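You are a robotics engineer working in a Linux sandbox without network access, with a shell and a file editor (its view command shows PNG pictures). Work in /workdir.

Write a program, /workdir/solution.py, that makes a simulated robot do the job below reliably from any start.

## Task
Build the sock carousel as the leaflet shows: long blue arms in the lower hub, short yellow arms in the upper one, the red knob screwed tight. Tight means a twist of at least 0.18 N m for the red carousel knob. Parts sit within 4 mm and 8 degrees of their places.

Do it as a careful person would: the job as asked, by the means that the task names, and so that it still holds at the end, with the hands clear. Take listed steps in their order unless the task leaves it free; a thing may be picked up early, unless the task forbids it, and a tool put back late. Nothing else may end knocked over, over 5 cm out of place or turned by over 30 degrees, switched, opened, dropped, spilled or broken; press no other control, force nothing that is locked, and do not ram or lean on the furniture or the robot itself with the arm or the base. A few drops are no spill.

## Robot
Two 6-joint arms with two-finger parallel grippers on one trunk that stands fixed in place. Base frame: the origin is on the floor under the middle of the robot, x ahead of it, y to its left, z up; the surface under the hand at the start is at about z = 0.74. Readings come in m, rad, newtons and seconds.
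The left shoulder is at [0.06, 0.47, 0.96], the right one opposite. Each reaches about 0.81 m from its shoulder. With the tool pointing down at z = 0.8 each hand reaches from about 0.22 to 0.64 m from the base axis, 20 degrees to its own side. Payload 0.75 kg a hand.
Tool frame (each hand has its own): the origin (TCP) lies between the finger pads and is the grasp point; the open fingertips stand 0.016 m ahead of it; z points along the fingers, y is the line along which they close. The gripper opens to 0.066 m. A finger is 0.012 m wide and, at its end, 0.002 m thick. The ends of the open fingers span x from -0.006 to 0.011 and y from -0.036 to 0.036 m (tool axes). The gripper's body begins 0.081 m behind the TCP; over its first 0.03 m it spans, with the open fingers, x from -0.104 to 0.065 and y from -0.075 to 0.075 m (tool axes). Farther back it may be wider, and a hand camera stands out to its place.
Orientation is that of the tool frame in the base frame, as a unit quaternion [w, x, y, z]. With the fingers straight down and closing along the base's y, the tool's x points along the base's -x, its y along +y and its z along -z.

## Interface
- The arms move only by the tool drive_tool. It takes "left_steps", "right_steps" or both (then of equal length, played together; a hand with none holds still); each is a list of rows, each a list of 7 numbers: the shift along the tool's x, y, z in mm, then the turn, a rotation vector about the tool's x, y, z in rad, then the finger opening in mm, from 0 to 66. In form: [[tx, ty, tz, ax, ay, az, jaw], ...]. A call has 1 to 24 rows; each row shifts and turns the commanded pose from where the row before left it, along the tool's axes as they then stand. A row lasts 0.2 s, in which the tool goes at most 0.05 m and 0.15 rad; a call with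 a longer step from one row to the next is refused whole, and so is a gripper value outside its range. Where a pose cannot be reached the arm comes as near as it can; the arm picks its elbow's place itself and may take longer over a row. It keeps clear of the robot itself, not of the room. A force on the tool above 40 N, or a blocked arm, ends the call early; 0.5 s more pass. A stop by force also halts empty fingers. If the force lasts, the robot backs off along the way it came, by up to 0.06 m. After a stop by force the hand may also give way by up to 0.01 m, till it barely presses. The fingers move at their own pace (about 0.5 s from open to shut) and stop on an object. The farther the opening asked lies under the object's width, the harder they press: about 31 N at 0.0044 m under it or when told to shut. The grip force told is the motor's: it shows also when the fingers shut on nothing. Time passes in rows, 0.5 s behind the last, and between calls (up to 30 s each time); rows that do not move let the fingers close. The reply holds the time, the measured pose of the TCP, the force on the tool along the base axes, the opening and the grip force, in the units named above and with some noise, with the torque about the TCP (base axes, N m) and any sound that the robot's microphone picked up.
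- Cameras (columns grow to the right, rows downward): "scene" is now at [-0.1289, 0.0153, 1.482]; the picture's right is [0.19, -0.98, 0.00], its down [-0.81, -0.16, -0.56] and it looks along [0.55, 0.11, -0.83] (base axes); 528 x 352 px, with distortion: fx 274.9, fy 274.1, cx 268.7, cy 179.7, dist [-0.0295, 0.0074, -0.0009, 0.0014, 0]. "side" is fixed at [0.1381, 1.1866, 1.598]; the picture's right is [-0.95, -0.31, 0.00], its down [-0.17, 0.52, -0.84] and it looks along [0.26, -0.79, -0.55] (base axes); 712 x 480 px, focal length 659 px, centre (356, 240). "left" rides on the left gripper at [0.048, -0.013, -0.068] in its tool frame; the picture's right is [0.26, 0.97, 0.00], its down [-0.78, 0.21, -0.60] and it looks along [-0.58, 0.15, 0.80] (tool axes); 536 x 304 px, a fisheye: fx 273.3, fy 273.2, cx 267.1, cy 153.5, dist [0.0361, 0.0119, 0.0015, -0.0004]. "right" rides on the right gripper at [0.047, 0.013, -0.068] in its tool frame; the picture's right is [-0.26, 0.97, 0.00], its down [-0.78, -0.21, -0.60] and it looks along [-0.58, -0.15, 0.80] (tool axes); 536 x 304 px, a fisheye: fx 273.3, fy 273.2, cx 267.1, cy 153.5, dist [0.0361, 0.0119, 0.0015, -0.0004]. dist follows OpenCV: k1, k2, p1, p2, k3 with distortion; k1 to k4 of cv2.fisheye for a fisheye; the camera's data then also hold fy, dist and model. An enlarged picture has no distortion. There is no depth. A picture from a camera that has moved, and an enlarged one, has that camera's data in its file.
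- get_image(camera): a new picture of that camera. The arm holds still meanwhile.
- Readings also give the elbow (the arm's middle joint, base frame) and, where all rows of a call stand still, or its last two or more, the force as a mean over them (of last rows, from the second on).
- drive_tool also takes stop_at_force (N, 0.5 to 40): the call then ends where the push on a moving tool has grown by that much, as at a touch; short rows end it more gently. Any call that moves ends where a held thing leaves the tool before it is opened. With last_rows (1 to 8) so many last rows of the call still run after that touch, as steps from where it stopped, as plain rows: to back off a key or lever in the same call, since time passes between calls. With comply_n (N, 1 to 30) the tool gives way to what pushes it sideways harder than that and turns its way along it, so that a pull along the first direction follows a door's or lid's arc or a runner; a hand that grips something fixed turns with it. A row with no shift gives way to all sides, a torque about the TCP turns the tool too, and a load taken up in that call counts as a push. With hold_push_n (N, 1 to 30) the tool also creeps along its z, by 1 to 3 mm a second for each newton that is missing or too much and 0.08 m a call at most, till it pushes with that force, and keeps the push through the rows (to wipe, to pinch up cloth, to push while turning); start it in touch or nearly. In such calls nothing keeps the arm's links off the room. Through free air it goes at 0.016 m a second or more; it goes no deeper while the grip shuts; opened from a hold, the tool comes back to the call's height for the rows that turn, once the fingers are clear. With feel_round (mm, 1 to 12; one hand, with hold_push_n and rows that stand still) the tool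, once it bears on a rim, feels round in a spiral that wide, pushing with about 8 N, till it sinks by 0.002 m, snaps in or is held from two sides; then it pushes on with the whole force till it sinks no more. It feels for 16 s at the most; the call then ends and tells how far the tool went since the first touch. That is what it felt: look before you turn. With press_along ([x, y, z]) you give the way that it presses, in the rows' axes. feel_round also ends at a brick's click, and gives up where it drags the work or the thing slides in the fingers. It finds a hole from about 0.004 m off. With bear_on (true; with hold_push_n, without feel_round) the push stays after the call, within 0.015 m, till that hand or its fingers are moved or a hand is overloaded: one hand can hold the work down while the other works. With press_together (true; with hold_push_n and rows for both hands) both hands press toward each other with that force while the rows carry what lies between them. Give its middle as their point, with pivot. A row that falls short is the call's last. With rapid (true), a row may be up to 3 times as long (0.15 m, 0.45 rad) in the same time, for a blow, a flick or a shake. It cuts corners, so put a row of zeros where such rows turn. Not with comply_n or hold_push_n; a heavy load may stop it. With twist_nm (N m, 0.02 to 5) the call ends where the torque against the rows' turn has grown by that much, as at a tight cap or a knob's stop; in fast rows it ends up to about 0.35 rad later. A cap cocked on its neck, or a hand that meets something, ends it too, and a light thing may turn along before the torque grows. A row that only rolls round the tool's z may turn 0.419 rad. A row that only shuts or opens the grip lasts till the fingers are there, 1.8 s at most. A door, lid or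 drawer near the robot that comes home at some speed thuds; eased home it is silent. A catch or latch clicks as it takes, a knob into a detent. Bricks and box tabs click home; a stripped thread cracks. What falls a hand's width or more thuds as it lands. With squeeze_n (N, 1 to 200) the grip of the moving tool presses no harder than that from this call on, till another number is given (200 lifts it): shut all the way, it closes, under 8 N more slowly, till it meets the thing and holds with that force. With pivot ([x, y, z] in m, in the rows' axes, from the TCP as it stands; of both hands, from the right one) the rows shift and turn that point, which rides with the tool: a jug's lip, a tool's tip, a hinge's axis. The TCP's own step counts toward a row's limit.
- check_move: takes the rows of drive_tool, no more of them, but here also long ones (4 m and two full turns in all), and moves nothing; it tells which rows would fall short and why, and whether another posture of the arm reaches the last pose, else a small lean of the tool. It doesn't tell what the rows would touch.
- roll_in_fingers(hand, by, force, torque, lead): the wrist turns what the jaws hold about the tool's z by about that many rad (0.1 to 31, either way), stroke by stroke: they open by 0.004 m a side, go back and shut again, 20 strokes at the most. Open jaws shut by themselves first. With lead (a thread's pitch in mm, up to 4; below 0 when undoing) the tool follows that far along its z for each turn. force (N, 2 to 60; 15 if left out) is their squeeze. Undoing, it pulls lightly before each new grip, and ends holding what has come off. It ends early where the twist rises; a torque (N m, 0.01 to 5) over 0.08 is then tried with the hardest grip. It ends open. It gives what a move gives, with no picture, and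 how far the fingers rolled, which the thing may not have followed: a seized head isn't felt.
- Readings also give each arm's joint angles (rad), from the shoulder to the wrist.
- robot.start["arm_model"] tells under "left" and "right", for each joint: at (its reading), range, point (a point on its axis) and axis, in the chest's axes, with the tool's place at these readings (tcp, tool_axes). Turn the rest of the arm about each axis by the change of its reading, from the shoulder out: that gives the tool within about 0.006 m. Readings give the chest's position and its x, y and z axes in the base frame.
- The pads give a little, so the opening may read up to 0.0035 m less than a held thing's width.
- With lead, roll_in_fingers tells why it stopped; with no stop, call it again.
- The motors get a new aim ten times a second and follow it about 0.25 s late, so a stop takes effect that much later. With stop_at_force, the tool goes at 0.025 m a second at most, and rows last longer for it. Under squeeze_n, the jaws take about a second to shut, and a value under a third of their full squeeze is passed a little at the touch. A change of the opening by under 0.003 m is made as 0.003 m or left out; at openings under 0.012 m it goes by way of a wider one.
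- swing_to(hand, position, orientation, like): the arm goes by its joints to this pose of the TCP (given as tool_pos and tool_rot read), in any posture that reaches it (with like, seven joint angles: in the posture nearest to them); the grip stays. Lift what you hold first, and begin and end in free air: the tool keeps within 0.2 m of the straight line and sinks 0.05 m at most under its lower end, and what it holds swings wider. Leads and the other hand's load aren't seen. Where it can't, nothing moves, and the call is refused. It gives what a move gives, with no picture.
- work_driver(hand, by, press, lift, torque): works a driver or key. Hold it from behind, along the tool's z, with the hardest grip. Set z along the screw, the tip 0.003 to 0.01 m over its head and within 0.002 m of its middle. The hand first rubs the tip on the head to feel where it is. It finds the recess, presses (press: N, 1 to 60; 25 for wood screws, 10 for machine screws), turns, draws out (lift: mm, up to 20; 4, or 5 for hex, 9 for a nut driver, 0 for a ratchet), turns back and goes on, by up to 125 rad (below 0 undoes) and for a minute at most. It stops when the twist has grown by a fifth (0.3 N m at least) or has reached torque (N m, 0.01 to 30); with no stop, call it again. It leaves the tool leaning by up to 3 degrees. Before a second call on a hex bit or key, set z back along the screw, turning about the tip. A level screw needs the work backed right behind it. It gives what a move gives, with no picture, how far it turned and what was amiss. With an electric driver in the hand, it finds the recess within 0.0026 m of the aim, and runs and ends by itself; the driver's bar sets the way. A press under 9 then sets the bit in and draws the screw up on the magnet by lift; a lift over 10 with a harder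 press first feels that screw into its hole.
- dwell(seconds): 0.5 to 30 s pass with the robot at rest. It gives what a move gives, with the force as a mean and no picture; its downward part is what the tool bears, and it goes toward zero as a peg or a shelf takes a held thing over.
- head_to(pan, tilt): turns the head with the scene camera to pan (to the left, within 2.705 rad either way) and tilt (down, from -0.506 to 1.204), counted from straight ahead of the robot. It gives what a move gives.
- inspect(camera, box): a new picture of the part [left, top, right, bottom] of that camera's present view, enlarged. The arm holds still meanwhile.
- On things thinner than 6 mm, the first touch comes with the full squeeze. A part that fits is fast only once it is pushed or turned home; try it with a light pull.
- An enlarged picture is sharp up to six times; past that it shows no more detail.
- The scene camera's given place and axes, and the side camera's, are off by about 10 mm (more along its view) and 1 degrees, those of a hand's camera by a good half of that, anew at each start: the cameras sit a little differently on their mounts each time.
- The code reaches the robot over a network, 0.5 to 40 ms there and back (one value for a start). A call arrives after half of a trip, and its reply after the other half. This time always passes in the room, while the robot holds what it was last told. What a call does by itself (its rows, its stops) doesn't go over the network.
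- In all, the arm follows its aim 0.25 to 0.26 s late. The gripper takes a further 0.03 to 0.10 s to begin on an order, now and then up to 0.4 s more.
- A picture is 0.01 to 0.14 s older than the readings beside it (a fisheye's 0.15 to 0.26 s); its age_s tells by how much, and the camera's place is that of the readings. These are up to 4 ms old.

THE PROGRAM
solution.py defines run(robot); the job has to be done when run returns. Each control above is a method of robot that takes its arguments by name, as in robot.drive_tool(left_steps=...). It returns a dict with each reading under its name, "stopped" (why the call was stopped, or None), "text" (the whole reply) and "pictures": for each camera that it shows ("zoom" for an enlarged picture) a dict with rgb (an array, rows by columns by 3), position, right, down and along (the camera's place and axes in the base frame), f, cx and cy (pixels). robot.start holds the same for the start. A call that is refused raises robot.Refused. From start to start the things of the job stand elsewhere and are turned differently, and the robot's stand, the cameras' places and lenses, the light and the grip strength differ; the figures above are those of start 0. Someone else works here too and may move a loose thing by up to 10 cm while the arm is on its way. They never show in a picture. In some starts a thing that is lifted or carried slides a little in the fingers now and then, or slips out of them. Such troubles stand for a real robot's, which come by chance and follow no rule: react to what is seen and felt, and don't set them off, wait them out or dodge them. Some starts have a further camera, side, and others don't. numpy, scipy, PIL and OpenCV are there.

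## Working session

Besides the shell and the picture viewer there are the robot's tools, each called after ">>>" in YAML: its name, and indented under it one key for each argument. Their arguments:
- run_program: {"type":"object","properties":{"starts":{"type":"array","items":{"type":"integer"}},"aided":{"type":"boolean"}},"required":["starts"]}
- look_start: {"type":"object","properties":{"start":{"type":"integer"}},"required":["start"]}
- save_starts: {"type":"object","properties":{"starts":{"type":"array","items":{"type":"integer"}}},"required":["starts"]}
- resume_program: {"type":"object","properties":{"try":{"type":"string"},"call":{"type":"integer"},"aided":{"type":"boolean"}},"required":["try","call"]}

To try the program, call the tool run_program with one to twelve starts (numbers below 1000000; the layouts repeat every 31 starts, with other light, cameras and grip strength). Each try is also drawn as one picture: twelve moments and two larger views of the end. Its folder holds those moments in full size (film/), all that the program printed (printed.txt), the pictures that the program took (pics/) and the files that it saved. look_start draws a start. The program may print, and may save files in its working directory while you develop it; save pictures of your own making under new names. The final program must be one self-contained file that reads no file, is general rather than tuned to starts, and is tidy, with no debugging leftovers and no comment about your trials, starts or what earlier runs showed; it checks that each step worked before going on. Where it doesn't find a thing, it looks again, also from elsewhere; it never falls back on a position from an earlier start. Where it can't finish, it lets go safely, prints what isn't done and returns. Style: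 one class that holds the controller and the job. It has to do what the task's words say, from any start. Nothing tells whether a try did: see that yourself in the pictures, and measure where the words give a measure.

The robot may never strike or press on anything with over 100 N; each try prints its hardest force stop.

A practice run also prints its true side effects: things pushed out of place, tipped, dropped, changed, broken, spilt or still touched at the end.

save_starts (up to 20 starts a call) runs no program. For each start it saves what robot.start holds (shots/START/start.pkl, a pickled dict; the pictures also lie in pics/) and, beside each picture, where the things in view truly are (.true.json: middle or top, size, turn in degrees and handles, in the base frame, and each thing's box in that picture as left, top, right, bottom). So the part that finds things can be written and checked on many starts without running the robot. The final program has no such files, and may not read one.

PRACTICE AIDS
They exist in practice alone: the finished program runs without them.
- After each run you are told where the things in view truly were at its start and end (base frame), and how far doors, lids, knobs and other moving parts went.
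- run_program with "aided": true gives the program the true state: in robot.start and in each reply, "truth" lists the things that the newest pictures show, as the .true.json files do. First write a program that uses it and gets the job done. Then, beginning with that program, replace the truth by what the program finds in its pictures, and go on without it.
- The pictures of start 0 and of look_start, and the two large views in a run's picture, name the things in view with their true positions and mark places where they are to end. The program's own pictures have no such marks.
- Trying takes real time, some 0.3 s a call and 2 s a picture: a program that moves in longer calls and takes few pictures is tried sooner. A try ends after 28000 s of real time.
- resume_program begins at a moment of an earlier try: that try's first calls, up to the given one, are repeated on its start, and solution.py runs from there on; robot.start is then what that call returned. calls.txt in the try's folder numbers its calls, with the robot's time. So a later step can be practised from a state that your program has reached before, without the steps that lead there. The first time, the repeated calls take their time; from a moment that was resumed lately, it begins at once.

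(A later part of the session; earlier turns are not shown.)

```bash
cd /workdir; cat src/70_handling.py src/90_job.py
```

```text
    # ------------------------------------------------------------------------ taking and leaving

    def fine(self, hand, pose):
        """The posture for a tool pose if the arm can be guided finely in it; an empty hand plans with a reserve."""
        reserve = 0 if hand.held else 3
        q = inverse(hand, pose, 4 + reserve)
        return q if q is not None and abs(q[4]) > 12 + reserve and q[2] > 21 + 2 * reserve else None

    def sweep(self, hand, q, goal, cloud, jaw):
        """The least room along a straight move, and the posture at its end."""
        path = self.line(hand, q, goal, 10)
        if path is None:
            return -np.inf, q
        return min(self.clearance(hand, step, cloud, jaw, None, 8) for step in path), path[-1]

    def reach_for(self, hand, thing, grasp, cloud):
        """How to get to a grasp and lift the thing: the room there is, the opening and the posture before it."""
        tool = thing.pose @ grasp.tool
        q, least = inverse(hand, tool, 6), max(0.3 - self.daring / 7, -2)
        if q is None or abs(q[4]) < 8 or self.clearance(hand, q, cloud, grasp.width + 5, None, 8) < least:
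            return None
        own = carry(thing.pose, thing.shape.points)
        both = np.vstack([cloud, own])
        for jaw in sorted({min(66, grasp.width + spare) for spare in (20, 13, 9)}, reverse=True):
            room = min(self.clearance(hand, q, cloud, gape, None, 8) for gape in (jaw, grasp.width + 5, grasp.width))
            if room < least or self.clearance(hand, q, own, jaw, None, 8) < 0.5:
                continue
            if not self.other(hand).held and self.sweep(hand, q, at(z=45) @ tool, cloud, grasp.width)[0] < least:
                return None
            for back in at(z=42) @ tool, tool @ at(z=-50), at(z=35) @ tool @ at(z=-30), tool @ at(z=-75):
                way, above = self.sweep(hand, q, back, both, jaw)
                if way > least and above[4] * np.sign(q[4]) > 8 and self.clearance(hand, above, both, jaw, None, 8) > 6:
                    cost = 60 / (max(room, 0) + 1) - 60 / 9 - 20 * min(room, 0) + 25 * (jaw < min(66, grasp.width + 13))
                    return Record(hand=hand, grasp=grasp, room=room, jaw=jaw, above=above, q=q, cost=cost)
        return None

    def choose_grasp(self, hand, thing, later):
        """The best way to take a thing, given what each grasp will cost later; None if there is none."""
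        other, choice = self.other(hand), grasps(thing.name)
        cloud = self.obstacles(hand, [thing], other.q if other.held else self.park_posture(other))
        tools = thing.pose @ np.array([grasp.tool for grasp in choice])
        ends = (tools @ np.c_[LOW_CORNERS, np.ones(len(LOW_CORNERS))].T).transpose(0, 2, 1)[..., :3].reshape(-1, 3)
        clear = (ends[:, 2] > self.floor(ends)).reshape(len(choice), -1).all(1)
        options = []
        for k in np.flatnonzero(clear & (norm(tools[:, :3, 3] - hand.shoulder, axis=1) < 800)):
            q = inverse(hand, tools[k], 6)
            if q is not None:
                cost = choice[k].cost + later(hand, choice[k]) + strain(q) / 2 + max(48 - q[2], 0)
                options.append((cost + self.daring * self.random.random(), choice[k]))
        best, least = None, np.inf
        for cost, grasp in sorted(options, key=lambda option: option[0]):
            if cost >= least:
                break
            plan = self.reach_for(hand, thing, grasp, cloud)
            if plan and cost + plan.cost < least:
                plan.cost += cost
                best, least = plan, plan.cost
        return best

    def approach(self, hand, tool, via):
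        """Brings the empty hand from a place before a pose to it; gives how far it stays off."""
        tip, back = np.array([0.0, 0, 10]), unit(via - tool[:3, 3])
        self.glide(hand, at(*back * 22) @ tool)

        def error(rest):
            return worth_mending(hand, carry(tool, tip) + back * rest - carry(hand.pose, tip))

        for rest in 17, 8, 0:
            for again in range(2 if rest else 4):
                if not again or norm(error(rest)) > 1.5:
                    self.creep(hand, tip, carry(hand.pose, tip) + error(rest - bool(again)))
            if norm(error(rest)) > 6:
                break
        return norm(error(0))

    def glance(self, hand, thing):
        """Looks whether a thing is still where the hand is about to take it, and refines its pose."""
        shot = self.snap(hand, carry(thing.pose, thing.shape.key), 18)
        shot.screens += screens_of([other for other in self.things + self.boards if other is not thing])
        shot.doubt, seen = (0.2, 0.05), Record(shape=thing.shape, pose=thing.pose)
        if self.locate(seen, shot, 13, doubt=((2, 2, 0.03), (0.03, 0.03, 1))) > 0.5:
            self.set_pose(thing, seen.pose)
        elif seen.score < -8 and self.daring < 10 and not thing.fitted:
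            raise RuntimeError("the %s is no longer in its place" % thing.name)

    def set_pose(self, thing, pose):
        thing.pose = pose
        for hand in self.hands:
            if hand.held is thing:
                hand.grip = inv(hand.pose) @ pose

    def take(self, thing, plan, squeeze=200):
        """Closes a hand on a thing."""
        hand = plan.hand
        self.set_jaw(hand, max(plan.jaw, 40))
        self.travel(hand, plan.above)
        self.glance(hand, thing)
        hand.jaw = plan.jaw
        tool = thing.pose @ plan.grasp.tool
        if self.approach(hand, tool, tool[:3, 3] + (forward(hand, plan.above) - forward(hand, plan.q))[:3, 3]) < 4:
            self.set_jaw(hand, 0, squeeze)
            if abs(hand.width - plan.grasp.width + 1.2) < 3:
                hand.held, hand.grip = thing, gripped(inv(hand.pose) @ thing.pose, plan.grasp)
                hand.span, hand.grasp = hand.width, plan.grasp
                return
            self.set_jaw(hand, plan.jaw)
        self.glide(hand, forward(hand, plan.above))
        raise RuntimeError("the %s was missed" % thing.name)

    def pivots(self, hand):
        """The poses that a held thing takes if it turns between the pads, and the doubt that the pads leave."""
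        grip = gripped(hand.grip, hand.grasp)
        pads = at(2, 0, 8)
        poses = [hand.pose @ pads @ ry(turn) @ inv(pads) @ grip for turn in (0, -3, 3, -6, 6, -10, 10, -15, 15, -21, 21)]
        return poses, spread((2, 0.03, 2), (0.1, 3, 0.1), inv(pads) @ grip)

    def refit(self, hand, thing, tilt):
        """Measures a round part that is between the fingers, with the doubt about its tilt in degrees."""
        shot = self.snap(hand, carry(thing.pose, thing.shape.key))
        shot.doubt, seen = (0.05, 0.02), Record(shape=thing.shape, pose=thing.pose)
        seen.pose = best_move(seen, [shot], across(shot, seen, 10))
        fit([seen], [spread(2, tilt)], [shot], (24, 18, 12, 8, 5, 3, 2))
        if seen.match > 0.5:
            self.set_pose(thing, seen.pose)

    def measure_grip(self, hand):
        """Looks how a round part lies in the fingers; an arm shows too little of itself for that."""
        if hand.held.shape.kind != "arm":
            self.refit(hand, hand.held, 2)

    def relax(self, hand):
        """Takes the strain out of an arm whose hand is held by something."""
        self.shift(hand, forward(hand, self.lead(hand, hand.q, 0))[:3, 3] - forward(hand, hand.aim)[:3, 3])

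    def let_go(self, hand, spare=11):
        """Opens the hand and takes it away."""
        hand.held = None
        self.set_jaw(hand, min(66, hand.width + spare))
        self.withdraw(hand)

    def withdraw(self, hand):
        """Takes the open hand away from a thing by the way that has most room."""
        cloud, tool = self.obstacles(hand), hand.pose
        level = unit(tool[:3, 2] * (1, 1, 0))
        goals = [tool @ at(z=-50), at(z=45) @ tool, at(z=25) @ tool @ at(z=-35), at(*(15 * UP - 50 * level)) @ tool,
                 tool @ at(z=-25), at(z=25) @ tool]
        ways = [self.sweep(hand, hand.q, goal, cloud, hand.jaw) for goal in goals]
        rooms = [min(room, 5) + self.clearance(hand, end, cloud, 0, None, 15) / 5 - 0.1 * k for k, (room, end) in enumerate(ways)]
        self.glide(hand, goals[int(np.argmax(rooms))])

    def free_spots(self, hand, thing):
        """Poses in which a thing would rest freely on the table or a board, the best first."""
        spots = block(self.front[0] + np.arange(50, 330, 20), np.arange(-540, 541, 20), (0,))
        reach = norm((spots - hand.shoulder)[:, :2], axis=1)
        merits = np.minimum(self.off_way(spots), 280) + np.minimum(spots[:, 0] - self.front[0], 110) / 2 - np.abs(reach - 400) / 4
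        spots, merits = spots[reach < 600], merits[reach < 600]
        taken = self.obstacles(hand, other=self.park_posture(self.other(hand)))
        tree, found = cKDTree(taken[(taken[:, 2] > TABLE + BOARD_TOP + 7) & (taken[:, 2] < TABLE + 250), :2]), []
        for roll, bearing in itertools.product((0, 90, -90, 180), range(0, 360, 30)):
            rest = rz(bearing) @ rx(roll) @ at(*-thing.shape.middle)
            if (rest @ inv(hand.grip))[2, 2] < 0.05:
                points = (spots[:, None] + carry(rest, thing.shape.key[::3]) * (1.1, 1.1, 1)).reshape(-1, 3)
                room = tree.query(points[:, :2], distance_upper_bound=45)[0].reshape(len(spots), -1).min(1)
                levels = (self.floor(points) + 100 * ~self.on_table(points, 30)).reshape(len(spots), -1)
                rest = at(z=-carry(rest, thing.shape.corners)[:, 2].min()) @ rest
                found += [(merits[k] + min(room[k], 45) - 200 * (roll != 0), at(*spots[k, :2], levels[k, 0]) @ rest)
                          for k in np.flatnonzero((room > 10) & (np.ptp(levels, axis=1) == 0) & (levels[:, 0] < STAND_TOP))]
        return [pose for _, pose in sorted(found, key=lambda option: -option[0])]

    def put_down(self, hand):
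        """Sets what a hand holds on a free spot."""
        thing, cloud = hand.held, self.obstacles(hand, other=self.park_posture(self.other(hand)))
        for pose in self.free_spots(hand, thing)[::1 + self.daring // 5]:
            q = self.fine(hand, at(z=4) @ pose @ inv(hand.grip))
            if q is not None and strain(q) < 20 + self.daring and self.clearance(hand, q, cloud, hand.width, None, 8) > 0.5:
                room, above = self.sweep(hand, q, at(z=46) @ forward(hand, q), cloud, min(66, hand.width + 11))
                if room > 2:
                    self.travel(hand, above)
                    self.glide(hand, at(z=8) @ forward(hand, q))
                    if self.sink(hand, thing.shape.middle, [5, 4, 3, 3, 3, 3, 4], False):
                        break
                    self.relax(hand)
                    return self.let_go(hand)
        raise RuntimeError("no place to put the %s down" % thing.name)

    # ------------------------------------------------------------------------ fetching

    def takeovers(self, grip, width, wanted):
        """Those of the wanted grasps, with their costs, that leave room for a hand which holds the thing."""
        points = carry(inv(grip), hand_points(min(66, width + 11)))
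        return ((cost, grasp) for cost, grasp in wanted
                if room_round(hand_bodies(min(66, grasp.width + 20)), carry(grasp.grip, points), 12) > 10)

    def wanted(self, hand, thing, later):
        """The plain grasps that suit what a hand is to do later, the best first."""
        costs = [(later(hand, grasp), grasp) for grasp in grasps(thing.name) if not grasp.cost]
        return sorted((option for option in costs if option[0] < np.inf), key=lambda option: option[0])

    def nearest_first(self, thing):
        return sorted(self.hands, key=lambda hand: norm(hand.shoulder - carry(thing.pose, thing.shape.middle)))

    def plan_take(self, thing, later=lambda hand, grasp: 0):
        """How the nearer hand, or else the other one, takes a thing; None if neither can."""
        points = carry(thing.pose, thing.shape.points)
        self.sag = np.clip(self.sag + (points[:, 2] - self.floor(points)).min(), -5, 0)
        return next(filter(None, (self.choose_grasp(hand, thing, later) for hand in self.nearest_first(thing))), None)

    def plan_fetch(self, thing, later):
        """Which hand takes a thing and how, and which one has it in the end and how; None if there is no way."""
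        plan = self.plan_take(thing, later)
        if plan:
            return Record(**vars(plan), last=plan.hand, final=plan.grasp)
        wanted = functools.cache(lambda hand: self.wanted(self.other(hand), thing, later))
        found = {}

        def takeover(hand, grasp):
            if (hand, grasp.style) not in found:
                found[hand, grasp.style] = next(self.takeovers(grasp.grip, grasp.width, wanted(hand)[:150]), (np.inf, None))
            return found[hand, grasp.style]

        plan = self.plan_take(thing, lambda hand, grasp: takeover(hand, grasp)[0])
        return plan and Record(**vars(plan), last=self.other(plan.hand), final=takeover(plan.hand, plan.grasp)[1])

    def pick_up(self, thing, plan):
        if plan is None:
            raise RuntimeError("the %s cannot be taken" % thing.name)
        self.take(thing, plan)
        self.glide(plan.hand, at(z=45) @ plan.hand.pose, free=False)
        self.sag = 0
        self.measure_grip(plan.hand)
        return plan.hand

    def fetch(self, thing, later, first=lambda plan: None):
        """Picks a loose part up, after what its plan needs first; gives the hand that then holds it as later suits."""
        for _ in range(2):
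            self.examine_or_miss(thing)
            plan = self.plan_fetch(thing, later)
            if plan:
                first(plan)
                self.pick_up(thing, plan)
                if plan.last is not plan.hand:
                    self.hand_over(plan.hand, plan.last, later)
                return plan.last
            self.move_aside(thing)
        raise RuntimeError("the %s cannot be taken the right way" % thing.name)

    def move_aside(self, thing):
        """Takes a part in any way and sets it on a free spot; if it lies under the arms, it turns these away first."""
        plan, middle = self.plan_take(thing), carry(thing.pose, thing.shape.middle)
        for hub in self.stack():
            if plan is None and hub.arms and norm((middle - hub.pose[:3, 3])[:2]) < 250:
                self.find_turn(self.left, hub)
                turn = wrap(heading(middle - hub.pose[:3, 3]) + 36 - heading(hub.pose[:3, 0]), 72)
                if abs(turn) > 6:
                    self.turn_hub(hub, turn)
                plan = self.plan_take(thing)
        self.put_down(self.pick_up(thing, plan))

    def examine_or_miss(self, thing):
        if not self.examine(thing):
            self.miss(thing, "is not where it was")

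    def meeting(self, giver, taker, later):
        """The posture in which a hand best offers its part to the other one."""
        thing, options = giver.held, []
        wanted = list(itertools.islice(self.takeovers(giver.grip, giver.width, self.wanted(taker, thing, later)), 10))
        places = block(self.front[0] + np.array([70, 140]), (-150, -60, 60, 170), (930, 1040))
        for place, bearing, lean, roll in itertools.product(places, (-15, 20, 55, 90), (35, 65, 95), range(0, 360, 30)):
            tool = at(*place) @ rz(-bearing * giver.side) @ ry(180 - lean) @ rz(roll)
            q = inverse(giver, tool, 10)
            for cost, grasp in wanted if q is not None else ():
                other = self.fine(taker, tool @ giver.grip @ grasp.tool)
                if other is not None:
                    cost += strain(other) + strain(q) / 2 + place[2] / 20 + self.daring * self.random.random()
                    options.append((cost, q, grasp))
        own, best = self.obstacles(giver, other=self.park_posture(taker)), (0, None)
        free = (option[1:] for option in sorted(options, key=lambda option: option[0]) if self.room(giver, option[1], own) > 30)
        for q, grasp in itertools.islice(free, 120):
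            offered = Record(shape=thing.shape, pose=forward(giver, q) @ giver.grip)
            plan = self.reach_for(taker, offered, grasp, self.obstacles(taker, [thing], q))
            if plan and plan.room > best[0] + 0.5:
                best = plan.room, q
            if best[0] > 7:
                break
        if best[1] is None:
            raise RuntimeError("the %s cannot be handed over" % thing.name)
        return best[1]

    def hand_over(self, giver, taker, later):
        thing = giver.held
        self.travel(giver, self.meeting(giver, taker, later))
        self.measure_grip(giver)
        shot = self.look(taker, carry(thing.pose, thing.shape.key), 190, heading(taker.shoulder - thing.pose[:3, 3]), 25, 20,
                         screens=self.screens(giver))
        seen = Record(shape=thing.shape, pose=thing.pose)
        if shot:
            poses, doubt = self.pivots(giver)
            believed, shot.doubt = shot.pose, (2, 0.1)
            register([seen], [[pose] for pose in poses], [shot])
            fit([seen], [doubt], [shot], (10, 7, 5, 3, 2))
            if seen.match > 0.5:
                self.set_pose(thing, believed @ inv(shot.pose) @ seen.pose)
        plan = self.choose_grasp(taker, thing, lambda hand, grasp: later(hand, grasp) + 10 * grasp.cost)
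        if plan is None:
            raise RuntimeError("the %s cannot be taken over" % thing.name)
        self.take(thing, plan)
        self.let_go(giver, 16)
        self.measure_grip(taker)
        self.park(giver)

    # ------------------------------------------------------------------------ the job

    def empty_hands(self):
        """Gets both hands empty, open and parked."""
        self.sag = 0
        for hand in self.hands:
            self.swing(hand, hand.q)
        for hand in self.hands:
            shared = hand.held and hand.held in (self.foot, self.other(hand).held)
            if shared or not hand.held and self.room(hand, hand.q, self.obstacles(hand)) < 10:
                self.let_go(hand)
        for hand in self.hands:
            if hand.held:
                if hand.held.task:
                    self.lift_clear(hand)
                hand.held.task = None
                self.put_down(hand)
        for hand in self.hands:
            self.park(hand)
            self.open(hand)

    def recover(self):
        """Tidies up after a setback, and finds what was lost or has moved."""
        self.empty_hands()
        if self.foot and self.foot.fitted:
            self.find_foot(7)
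            for hub in self.stack():
                if hub.arms:
                    self.find_turn(self.left, hub)
        while self.lost:
            self.find_again(self.lost[0])
        if self.site is not None:
            self.set_foot()

    def persist(self, step, *arguments):
        """Does a step; after a setback it tidies up and tries again, each time with more varied choices."""
        for attempt in range(ATTEMPTS):
            self.daring = 5 * attempt
            try:
                if attempt:
                    self.recover()
                return step(*arguments)
            except self.troubles as trouble:
                print("Setback: %s." % trouble)
        raise RuntimeError("too many setbacks")

    def prepare(self):
        for hand in self.hands:
            self.swing(hand, hand.q)
        for hand in self.hands:
            self.park(hand)
        self.calibrate_all(self.first_look())
        for hand in self.hands:
            self.survey(hand)
            self.park(hand)
        self.foot.fitted = True

    def steps(self):
        """The job's steps in the leaflet's order: what each is called, its method and its arguments."""
        yield "finding the parts", self.prepare
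        yield "setting the foot", self.set_foot
        for name in "post", "blue hub", "spool", "yellow hub":
            yield "the " + name, self.add_round, name
            for count in range(1, 6) if name.endswith("hub") else ():
                yield "arm %d of the %s" % (count, name), self.add_arm, name, count
        yield "the cover", self.add_round, "cover"
        yield "setting the knob on the rod", self.set_knob
        yield "lining the arms up", self.line_up
        yield "screwing the knob on", self.run_knob_down
        yield "tightening the knob", self.tighten_knob

    def stand_clear(self):
        """Sets down what the hands hold, and takes them away."""
        for attempt in range(3):
            self.daring = 10 * attempt
            try:
                return self.empty_hands()
            except self.troubles as trouble:
                print("Setback: %s." % trouble)

    def build(self):
        steps = list(self.steps())
        try:
            while steps:
                self.persist(*steps[0][1:])
                steps.pop(0)
        except self.troubles:
            print("Not done: %s." % ", ".join(step[0] for step in steps))
        self.stand_clear()


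def run(robot):
    CarouselBuilder(robot).build()
```

```bash
cd /workdir; cat src/75_placing.py
```

```text
    # ------------------------------------------------------------------------ fitting a part

    def stack(self):
        """The foot and the round parts that are on its rod, from below."""
        return [self.thing(name) for name in SEATS if any(thing.name == name and thing.fitted for thing in self.things)]

    def restack(self, work):
        """Makes all that is built follow one of its parts."""
        base = work.pose[:3, 3] - (SEATS[work.name] + work.proud) * UP
        for part in self.stack():
            part.pose = placed(part.pose, base + (SEATS[part.name] + part.proud) * UP)
            for k, arm in part.arms.items():
                arm.pose = at(z=arm.proud) @ slot_pose(part.pose, k)

    def built(self, *but):
        return screens_of([thing for thing in self.things if thing.fitted and thing not in but])

    def watch(self, hand, task, side, unlike):
        """Takes the other hand's camera to where it sees a task from a new side, out of the working hand's way."""
        viewer = self.other(hand)
        bearing = heading(viewer.shoulder - task.work.pose[:3, 3]) + 35 * side + self.daring * self.random.normal()
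        self.open(viewer)
        for span in 190, 300:
            q = self.viewpoint(viewer, task.points(), span, bearing, task.rise, extra=self.arm_points(hand, task.way.low),
                               screens=self.screens(hand) + self.built(task.work), unlike=unlike)
            if q is not None:
                return self.travel(viewer, q)
        raise RuntimeError("no place from which to watch")

    def view(self, hand, task):
        shot = self.snap(self.other(hand), task.points())
        shot.doubt, shot.screens = (3, 0.3), shot.screens + self.built(task.work)
        return shot

    def observe(self, hand, task, shots, steady=False):
        """Measures the held part against the work, which may be taken as steady; False if one does not show."""
        part, work = (Record(shape=thing.shape, pose=thing.pose) for thing in (hand.held, task.work))
        poses, doubt = self.pivots(hand)
        register([part, work], [[pose, work.pose] for pose in poses], shots, 14, 0.1 if steady else 0.02)
        upright = task.work.shape.kind != "hub"
        if not steady:
            shifts = block(*[np.arange(-12, 13, 2)] * 3) if len(shots) > 1 else across(shots[0], work, 12)
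            work.pose = best_move(work, shots, shifts, (0,) if upright else (0, -4, 4, -9, 9), [part])
        fit([part, work], [doubt, spread(0.05 if steady else 4, 0.1 if upright else (1, 1, 4))], shots, (12, 8, 5, 3, 2, 2))
        if min(body.match for body in (part, work, *shots)) < 0.52 - self.daring / 100:
            return False
        if part.shape.kind == "arm" and not steady and tenon_shown(part, shots) < -0.5:
            return False
        self.set_pose(hand.held, part.pose)
        task.work.pose = work.pose
        self.restack(task.work)
        return True

    def align(self, hand, task, side):
        """Brings the tip of the held part to just above its goal, as seen from two sides."""
        part, shots = hand.held, []
        for _ in range(4):
            self.watch(hand, task, side, shots)
            side = -side
            if not self.observe(hand, task, shots + [self.view(hand, task)]):
                shots = []
                continue
            turn = np.degrees(norm(gap(part.pose, task.goal())[3:]))
            if shots and turn < 3:
                for height in 6, 4, 3, 2.2, 1.5:
                    miss = self.creep(hand, carry(hand.grip, task.tip), carry(task.goal(), task.tip) + height * UP)
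                    if height < 5 and norm(miss[:2]) < 0.6:
                        break
                return True
            if turn > 1:
                self.glide(hand, at(z=20) @ task.goal() @ inv(hand.grip), 4)
            self.creep(hand, carry(hand.grip, task.tip), carry(task.goal(), task.tip) + 11 * UP)
            shots = [self.view(hand, task)]
        return False

    def depth(self, hand, task):
        """Looks how far the held part has gone into its place."""
        if not self.observe(hand, task, [self.view(hand, task)], True):
            return -np.inf
        miss = carry(task.goal(), task.tip) - carry(hand.held.pose, task.tip)
        return miss[2] if norm(miss[:2]) < 7 else -np.inf

    def sink(self, hand, tip, steps, wiggle=True, aim=None):
        """Lowers the held part by steps, feeling round where it catches; False if it is held up."""
        point = carry(hand.grip, tip)
        aim = carry(hand.pose, point) if aim is None else aim
        for step in steps:
            here = carry(hand.pose, point)
            aim, lag = np.r_[(aim[:2] + here[:2]) / 2, here[2] - step], max(2.2, 0.4 * step)
            self.creep(hand, point, aim)
            circle = np.vstack([np.zeros(3), ring(2.5, 0, 4), carry(rz(45), ring(4, 0, 4)), np.zeros(3)])
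            for sideways in np.diff(circle, axis=0) if wiggle else ():
                if carry(hand.pose, point)[2] - aim[2] < lag:
                    break
                self.shift(hand, sideways, 2)
            if carry(hand.pose, point)[2] - aim[2] >= lag:
                return False
        return True

    def enter(self, hand, task):
        """Takes the held part to the work and so far into its place that it cannot get out sideways."""
        part = hand.held
        self.travel(hand, task.way.q)
        part.task = task
        for side in 1, -1.5, 0.6:
            if self.align(hand, task, side * task.side) and task.start(part.pose[2, 3] - task.goal()[2, 3]):
                return
            self.lift_clear(hand)
            self.measure_grip(hand)
        raise RuntimeError("the %s does not go in" % part.name)

    def lift_clear(self, hand):
        part = hand.held
        self.glide(hand, at(z=max(part.task.goal()[2, 3] + 25 - part.pose[2, 3], 3)) @ hand.pose, 8, False)

    def height_of(self, part, task, shot):
        """How far above its place a picture shows a part, or None; brings the turn of a hub up to date."""
        base, place, arm = task.base, task.place(), part.shape.kind == "arm"
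        turns = range(-8, 9, 4) if arm else range(-36, 36, 6) if part.shape.kind == "hub" else (0,)
        spins = [base.pose @ rz(turn) @ inv(base.pose) for turn in turns]
        pair = seen, below = Record(shape=part.shape, pose=place), Record(shape=base.shape, pose=base.pose)
        shot.doubt, shot.screens = (3, 0.3), shot.screens + self.built(base, part)
        register(pair, [[at(z=z) @ spin @ place, spin @ base.pose if arm else base.pose]
                        for spin in spins for z in (0, 5, 10)], [shot])
        fit(pair, [spread((0.1, 0.1, 3), (1, 1, 3)), spread(0.05, (0.2, 0.2, 3))], [shot], (10, 7, 5, 3, 2))
        if min(seen.match, below.match + 0.15) < 0.5:
            return None
        part.pose = placed(seen.pose, place[:3, 3])
        base.pose = placed(below.pose, base.pose[:3, 3])
        return (seen.pose - place)[2, 3] - (below.pose - base.pose)[2, 3]

    def confirm(self, part):
        """Looks whether a part is in the place it was meant for, and how far it stands proud of it."""
        task = part.task
        base, viewer, place = task.base, self.other(task.hand), task.place()
        points = np.vstack([carry(place, part.shape.key), carry(base.pose, base.shape.key)])
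        points = points[points[:, 2] < place[2, 3] + part.shape.height + 1]
        for hand, rise in (viewer, 28), (task.hand, 35), (viewer, 50):
            self.open(hand)
            shot = self.look(hand, points, 220, heading(hand.shoulder - base.pose[:3, 3]) + self.daring * self.random.normal(),
                             rise, 15, screens=self.screens(self.other(hand)) + self.built(base, part))
            height = shot and self.height_of(part, task, shot)
            if height is not None and -4 < height < task.leeway:
                self.count_fitted(part, height if part.shape.kind in ("arm", "knob") else 0)
                return True
        return False

    def count_fitted(self, part, proud):
        part.fitted, part.proud = True, max(proud, 0)
        if part.shape.kind == "arm":
            part.task.base.arms[part.task.way.slot] = part
        self.restack(part.task.base)

    def leave_in_place(self, hand):
        """Lets go of a part that has been fitted, and looks whether it stays."""
        part = hand.held
        self.let_go(hand)
        if not self.confirm(part):
            self.miss(part, "is not in its place")

    # ------------------------------------------------------------------------ the round parts

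    def way_down(self, hand, grip, jaw, seat):
        """The best posture from which to lower a round part along the rod, and how far above its seat it has to go free."""
        loose = [thing for thing in self.things if not thing.fitted]
        cloud, best = self.obstacles(hand, loose, self.park_posture(self.other(hand))), Record(cost=np.inf)
        for bearing in range(0, 360, 15):
            top, bottom = (placed(rz(bearing), self.foot.pose[:3, 3] + z * UP) @ inv(grip) for z in (ROD_TOP + 25, seat))
            q = self.fine(hand, top)
            if q is None or strain(q) > best.cost:
                continue
            for fall in range(0, max(ROD_TOP - seat - 19, 1), 6):
                low = self.fine(hand, at(z=fall) @ bottom)
                if low is not None and self.clearance(hand, low, cloud, jaw, None, 8) > 4:
                    cost = fall / 2 + strain(q) + strain(low) / 2 + np.abs(low - q).max() / 10
                    if cost < best.cost and self.line(hand, q, at(z=fall) @ bottom, 20):
                        best = Record(cost=cost, q=q, fall=fall, low=low)
                    break
        return best

    def onto_rod(self, part, steps):
        """Fetches a round part and slides it on the rod's end; gives the hand that still holds it."""
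        seat, costs, knob = SEATS[part.name], {}, part.name == "knob"

        def later(hand, grasp):
            if (hand.name, grasp.style) not in costs:
                costs[hand.name, grasp.style] = self.way_down(hand, grasp.grip, min(66, grasp.width + 10), seat).cost
            return costs[hand.name, grasp.style]

        def upright(height):
            return placed(swing_onto(part.pose[:3, 2], UP) @ part.pose, carry(self.foot.pose, height * UP))

        def start(above):
            return (self.sink(hand, np.zeros(3), [above + 3, *steps], aim=upright(ROD_TOP)[:3, 3])
                    and (not knob or self.depth(hand, task) > 1.5))

        hand = self.fetch(part, later)
        way = self.way_down(hand, hand.grip, min(66, hand.width + 11), seat)
        if way.cost == np.inf:
            raise RuntimeError("the %s is held the wrong way" % part.name)
        base = self.stack()[-1]
        task = Record(
            hand=hand, way=way, work=base if knob else self.foot, base=base, tip=np.zeros(3), start=start, side=1,
            rise=10, leeway=13 if knob else 5, goal=lambda: upright(ROD_TOP), place=lambda: upright(seat),
            points=lambda: carry(self.foot.pose, lathe((28, ROD_TOP - 35), (25, ROD_TOP + 50))))
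        self.enter(hand, task)
        return hand

    def add_round(self, name):
        """Slides a round part down the rod to its seat."""
        part = self.thing(name)
        if part.fitted:
            return
        hand = self.onto_rod(part, [7, 7] if name == "cover" else [7, 7, 7])
        depth = part.pose[2, 3] - part.task.place()[2, 3] - part.task.way.fall - 5
        if depth > 30:
            self.park(self.other(hand))
        count = max(int(depth / 16), 0) + 1
        if self.sink(hand, np.zeros(3), [depth / count] * count):
            self.sink(hand, np.zeros(3), [5], False)
        self.leave_in_place(hand)

    # ------------------------------------------------------------------------ the knob

    def set_knob(self):
        """Stands the knob on the thread."""
        knob = self.thing("knob")
        if not knob.fitted:
            hand = self.onto_rod(knob, [])
            self.sink(hand, np.zeros(3), [2, 2], False)
            self.relax(hand)
            self.leave_in_place(hand)

    def over_knob(self, knob):
        """Brings the nearer hand, open, round the knob from straight above."""
        hand = self.nearest_first(knob)[0]
        self.park(self.other(hand))
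        self.open(hand)
        q = inverse(hand, at(*knob.pose[:3, 3] + KNOB_GRIP * UP) @ ry(180), 1)
        if q is None:
            raise RuntimeError("the knob is out of reach")
        q[5] = -STROKE / 2
        home = unit((hand.shoulder - knob.pose[:3, 3]) * (1, 1, 0))
        hand.exit = self.shifted(hand, q, [32 * UP + back * home for back in range(0, 61, 10)])[0]
        self.travel(hand, hand.exit)
        self.glance(hand, knob)
        self.glide(hand, placed(forward(hand, q), knob.pose[:3, 3] + KNOB_GRIP * UP))
        return hand

    def grip_knob(self, hand, knob, roll):
        """Shuts the hand on the knob, with the wrist rolled to an angle and its axis in the knob's."""
        self.set_jaw(hand, 44)
        q = inverse(hand, placed(ry(180), hand.pose[:3, 3]), 0)
        self.swing(hand, np.r_[(hand.q if q is None else q)[:5], roll])
        self.refit(hand, knob, 0.5)
        for _ in range(3):
            if norm(self.creep(hand, np.zeros(3), knob.pose[:3, 3] + KNOB_GRIP * UP) * (1, 1, 0.4)) < 0.8:
                break
        self.set_jaw(hand, 0)
        if abs(hand.width - HOLDS["knob"][20]) > 4:
            raise RuntimeError("the knob was missed")

    def roll(self, hand, degrees, push, **stops):
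        """Rolls the wrist while pushing down; True if the call was stopped."""
        count = int(abs(degrees) / 20) + 1
        rows = [[0, 0, 0, 0, 0, float(np.radians(degrees) / count), 0]] * count
        self.note(self.robot.drive_tool(**{hand.name + "_steps": rows}, hold_push_n=push, **stops))
        return bool(self.reply["stopped"])

    def leave_knob(self, hand, knob):
        """Takes the hand off the knob and looks whether the knob is down on the cover."""
        self.open(hand)
        self.swing(hand, hand.q)
        self.swing(hand, np.r_[hand.exit[:5], hand.q[5]])
        if not self.confirm(knob):
            knob.fitted = False
            self.miss(knob, "is not on the rod")
        if knob.proud > 1.5:
            raise RuntimeError("the knob is not down on the cover")

    def run_knob_down(self):
        """Turns the knob till it resists; after a setback it first backs it off, in case it was cocked."""
        self.set_knob()
        knob = self.thing("knob")
        hand = self.over_knob(knob)
        if self.daring and knob.proud > 5:
            self.grip_knob(hand, knob, STROKE / 2)
            self.roll(hand, -STROKE, 3)
        for _ in range(10):
            self.grip_knob(hand, knob, -STROKE / 2)
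            if self.roll(hand, STROKE, 4, twist_nm=TWIST / 2):
                break
            knob.pose = at(z=-PITCH * STROKE / 360) @ knob.pose
        self.leave_knob(hand, knob)

    def tighten_knob(self):
        """Turns the knob by small steps up to its twist, pushing so hard that the foot does not turn along."""
        knob = self.thing("knob")
        hand = self.over_knob(knob)
        for push in 16, 23, 30:
            self.grip_knob(hand, knob, -STROKE / 2)
            twists = [0, 0]
            while len(twists) < 22 and np.mean(twists[-2:]) < TWIST and not self.roll(hand, 4, push):
                twists.append(abs(self.reply[hand.name + "_wrist_torque"][2]))
            if np.mean(twists[-2:]) >= TWIST:
                return self.leave_knob(hand, knob)
        raise RuntimeError("the knob does not get tight")

    # ------------------------------------------------------------------------ the foot

    def choose_site(self):
        """The best place to which the foot can slide: one hand has to reach its top from straight above."""
        here = self.foot.pose[:3, 3]
        sites = np.vstack([here, block(self.front[0] + np.arange(60, 200, 7), np.arange(-240, 241, 8), (here[2],))])
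        ways = np.linspace(here, sites, 12)[..., :2]

        def room(*things):
            return cKDTree(np.vstack([carry(thing.pose, thing.shape.points)[:, :2] for thing in things])).query(ways)[0]

        near, far = np.sort([norm((sites - hand.shoulder)[:, :2], axis=1) for hand in self.hands], axis=0)
        boards, moved = room(*self.boards), norm(sites - here, axis=1)
        costs = (5 * np.maximum(near - 520, 0) + np.maximum(far - 600, 0) / 3 + moved / 20 + 15 * (moved > 0)
                 + 2 * np.maximum(self.front[0] + 80 - sites[:, 0], 0) + 1000 * (boards.min(0) < min(84, boards[0, 0] - 1)))
        for part in self.loose(self.left) + self.loose(self.right):
            apart = room(part)
            costs += 8 * (apart.min(0) < 90) + 8 * (apart[-1] < 160)
        return sites[np.argmin(costs)]

    def off_way(self, points):
        """How far points lie to the side of the foot's way to its site."""
        way = np.linspace(self.foot.pose[:3, 3], self.site, 20)
        return cKDTree(way[:, :2]).query(points[:, :2])[0]

    def shaded(self, part):
        """Whether a part could not be taken once the arms hang round the rod."""
        apart = norm((carry(part.pose, part.shape.points) - self.site)[:, :2], axis=1).min()
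        if not 160 < apart < 230:
            return apart < 230
        self.things.append(Record(name="canopy", shape=SHAPES["canopy"], pose=at(*self.site)))
        plan = self.plan_take(part)
        self.things.pop()
        return plan is None

    def make_room(self):
        """Moves the parts away that lie in the foot's way, or are needed late and would then be under the arms."""
        parts = sorted(self.loose(self.left) + self.loose(self.right), key=self.urgency)
        early = [next((part for part in parts if part.name == name), None) for name in ("post", "blue hub", "blue arm")]
        for part in parts:
            if self.off_way(carry(part.pose, part.shape.points)).min() < 86 or part not in early and self.shaded(part):
                if self.plan_take(part):
                    self.examine_or_miss(part)
                    self.move_aside(part)

    def set_foot(self):
        """Gets the foot to a good site with room round it; chooses the site anew if the foot was moved off it."""
        if self.site is None or self.settled and norm((self.foot.pose[:3, 3] - self.site)[:2]) > 30:
            self.site, self.settled = self.choose_site(), False
        if not self.settled:
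            self.make_room()
            self.slide_foot()
            self.settled = True

    def slide_foot(self):
        """Slides the foot to its site, by its rod."""
        foot = self.foot
        self.find_foot()
        shift = (self.site - foot.pose[:3, 3]) * (1, 1, 0)
        if norm(shift) < 9:
            return
        built = [thing for thing in self.things if thing.fitted]
        clouds = {hand: self.obstacles(hand, built, self.park_posture(self.other(hand))) for hand in self.hands}

        def later(hand, grasp):
            way = [self.fine(hand, at(*shift * share) @ foot.pose @ grasp.tool) for share in (1, 0.5)]
            if not 30 < grasp.style[1] < 85 or any(q is None or self.clearance(hand, q, clouds[hand], 30) < 8 for q in way):
                return np.inf
            return abs(way[0][3]) / 10 + abs(grasp.style[1] - 65) / 5 + grasp.middle[2] / 15

        plans = filter(None, (self.choose_grasp(hand, foot, later) for hand in self.hands))
        plan = min(plans, key=lambda plan: plan.cost, default=None)
        if plan is None:
            raise RuntimeError("the foot cannot be taken")
        self.take(foot, plan, 20)
        hand = plan.hand
        goal = at(*shift) @ hand.pose
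        self.glide(hand, at(z=4) @ goal, 6, False)
        self.shift(hand, (goal[:3, 3] - hand.pose[:3, 3]) * (1, 1, 0))
        self.relax(hand)
        foot.pose = at(*foot.pose[:2, 3], TABLE)
        self.restack(foot)
        self.let_go(hand, 20)
        self.park(hand)
        self.find_foot()
        if norm((self.site - foot.pose[:3, 3])[:2]) > 14 + self.daring:
            raise RuntimeError("the foot did not get to its site")

    def find_foot(self, least=0):
        """Looks with the scene camera whether the foot stands more than a least distance off its place."""
        foot = self.foot
        shot = self.overview(carry(foot.pose, foot.shape.key), 25)
        shot.screens = shot.screens + self.built(foot)
        seen = Record(shape=foot.shape, pose=at(*foot.pose[:2, 3], TABLE))
        if self.locate(seen, shot, 25, doubt=((8, 8, 1), 0.1)) < 0.45:
            loose = [thing for thing in self.things if not thing.fitted]
            known, self.things = self.things, loose
            seen = self.search("foot", [self.overview(TABLE_VIEW)], self.area(0))
            self.things = known
        if seen.match > 0.4 and norm((seen.pose - foot.pose)[:3, 3]) > least:
            foot.pose = seen.pose
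            self.restack(foot)
```

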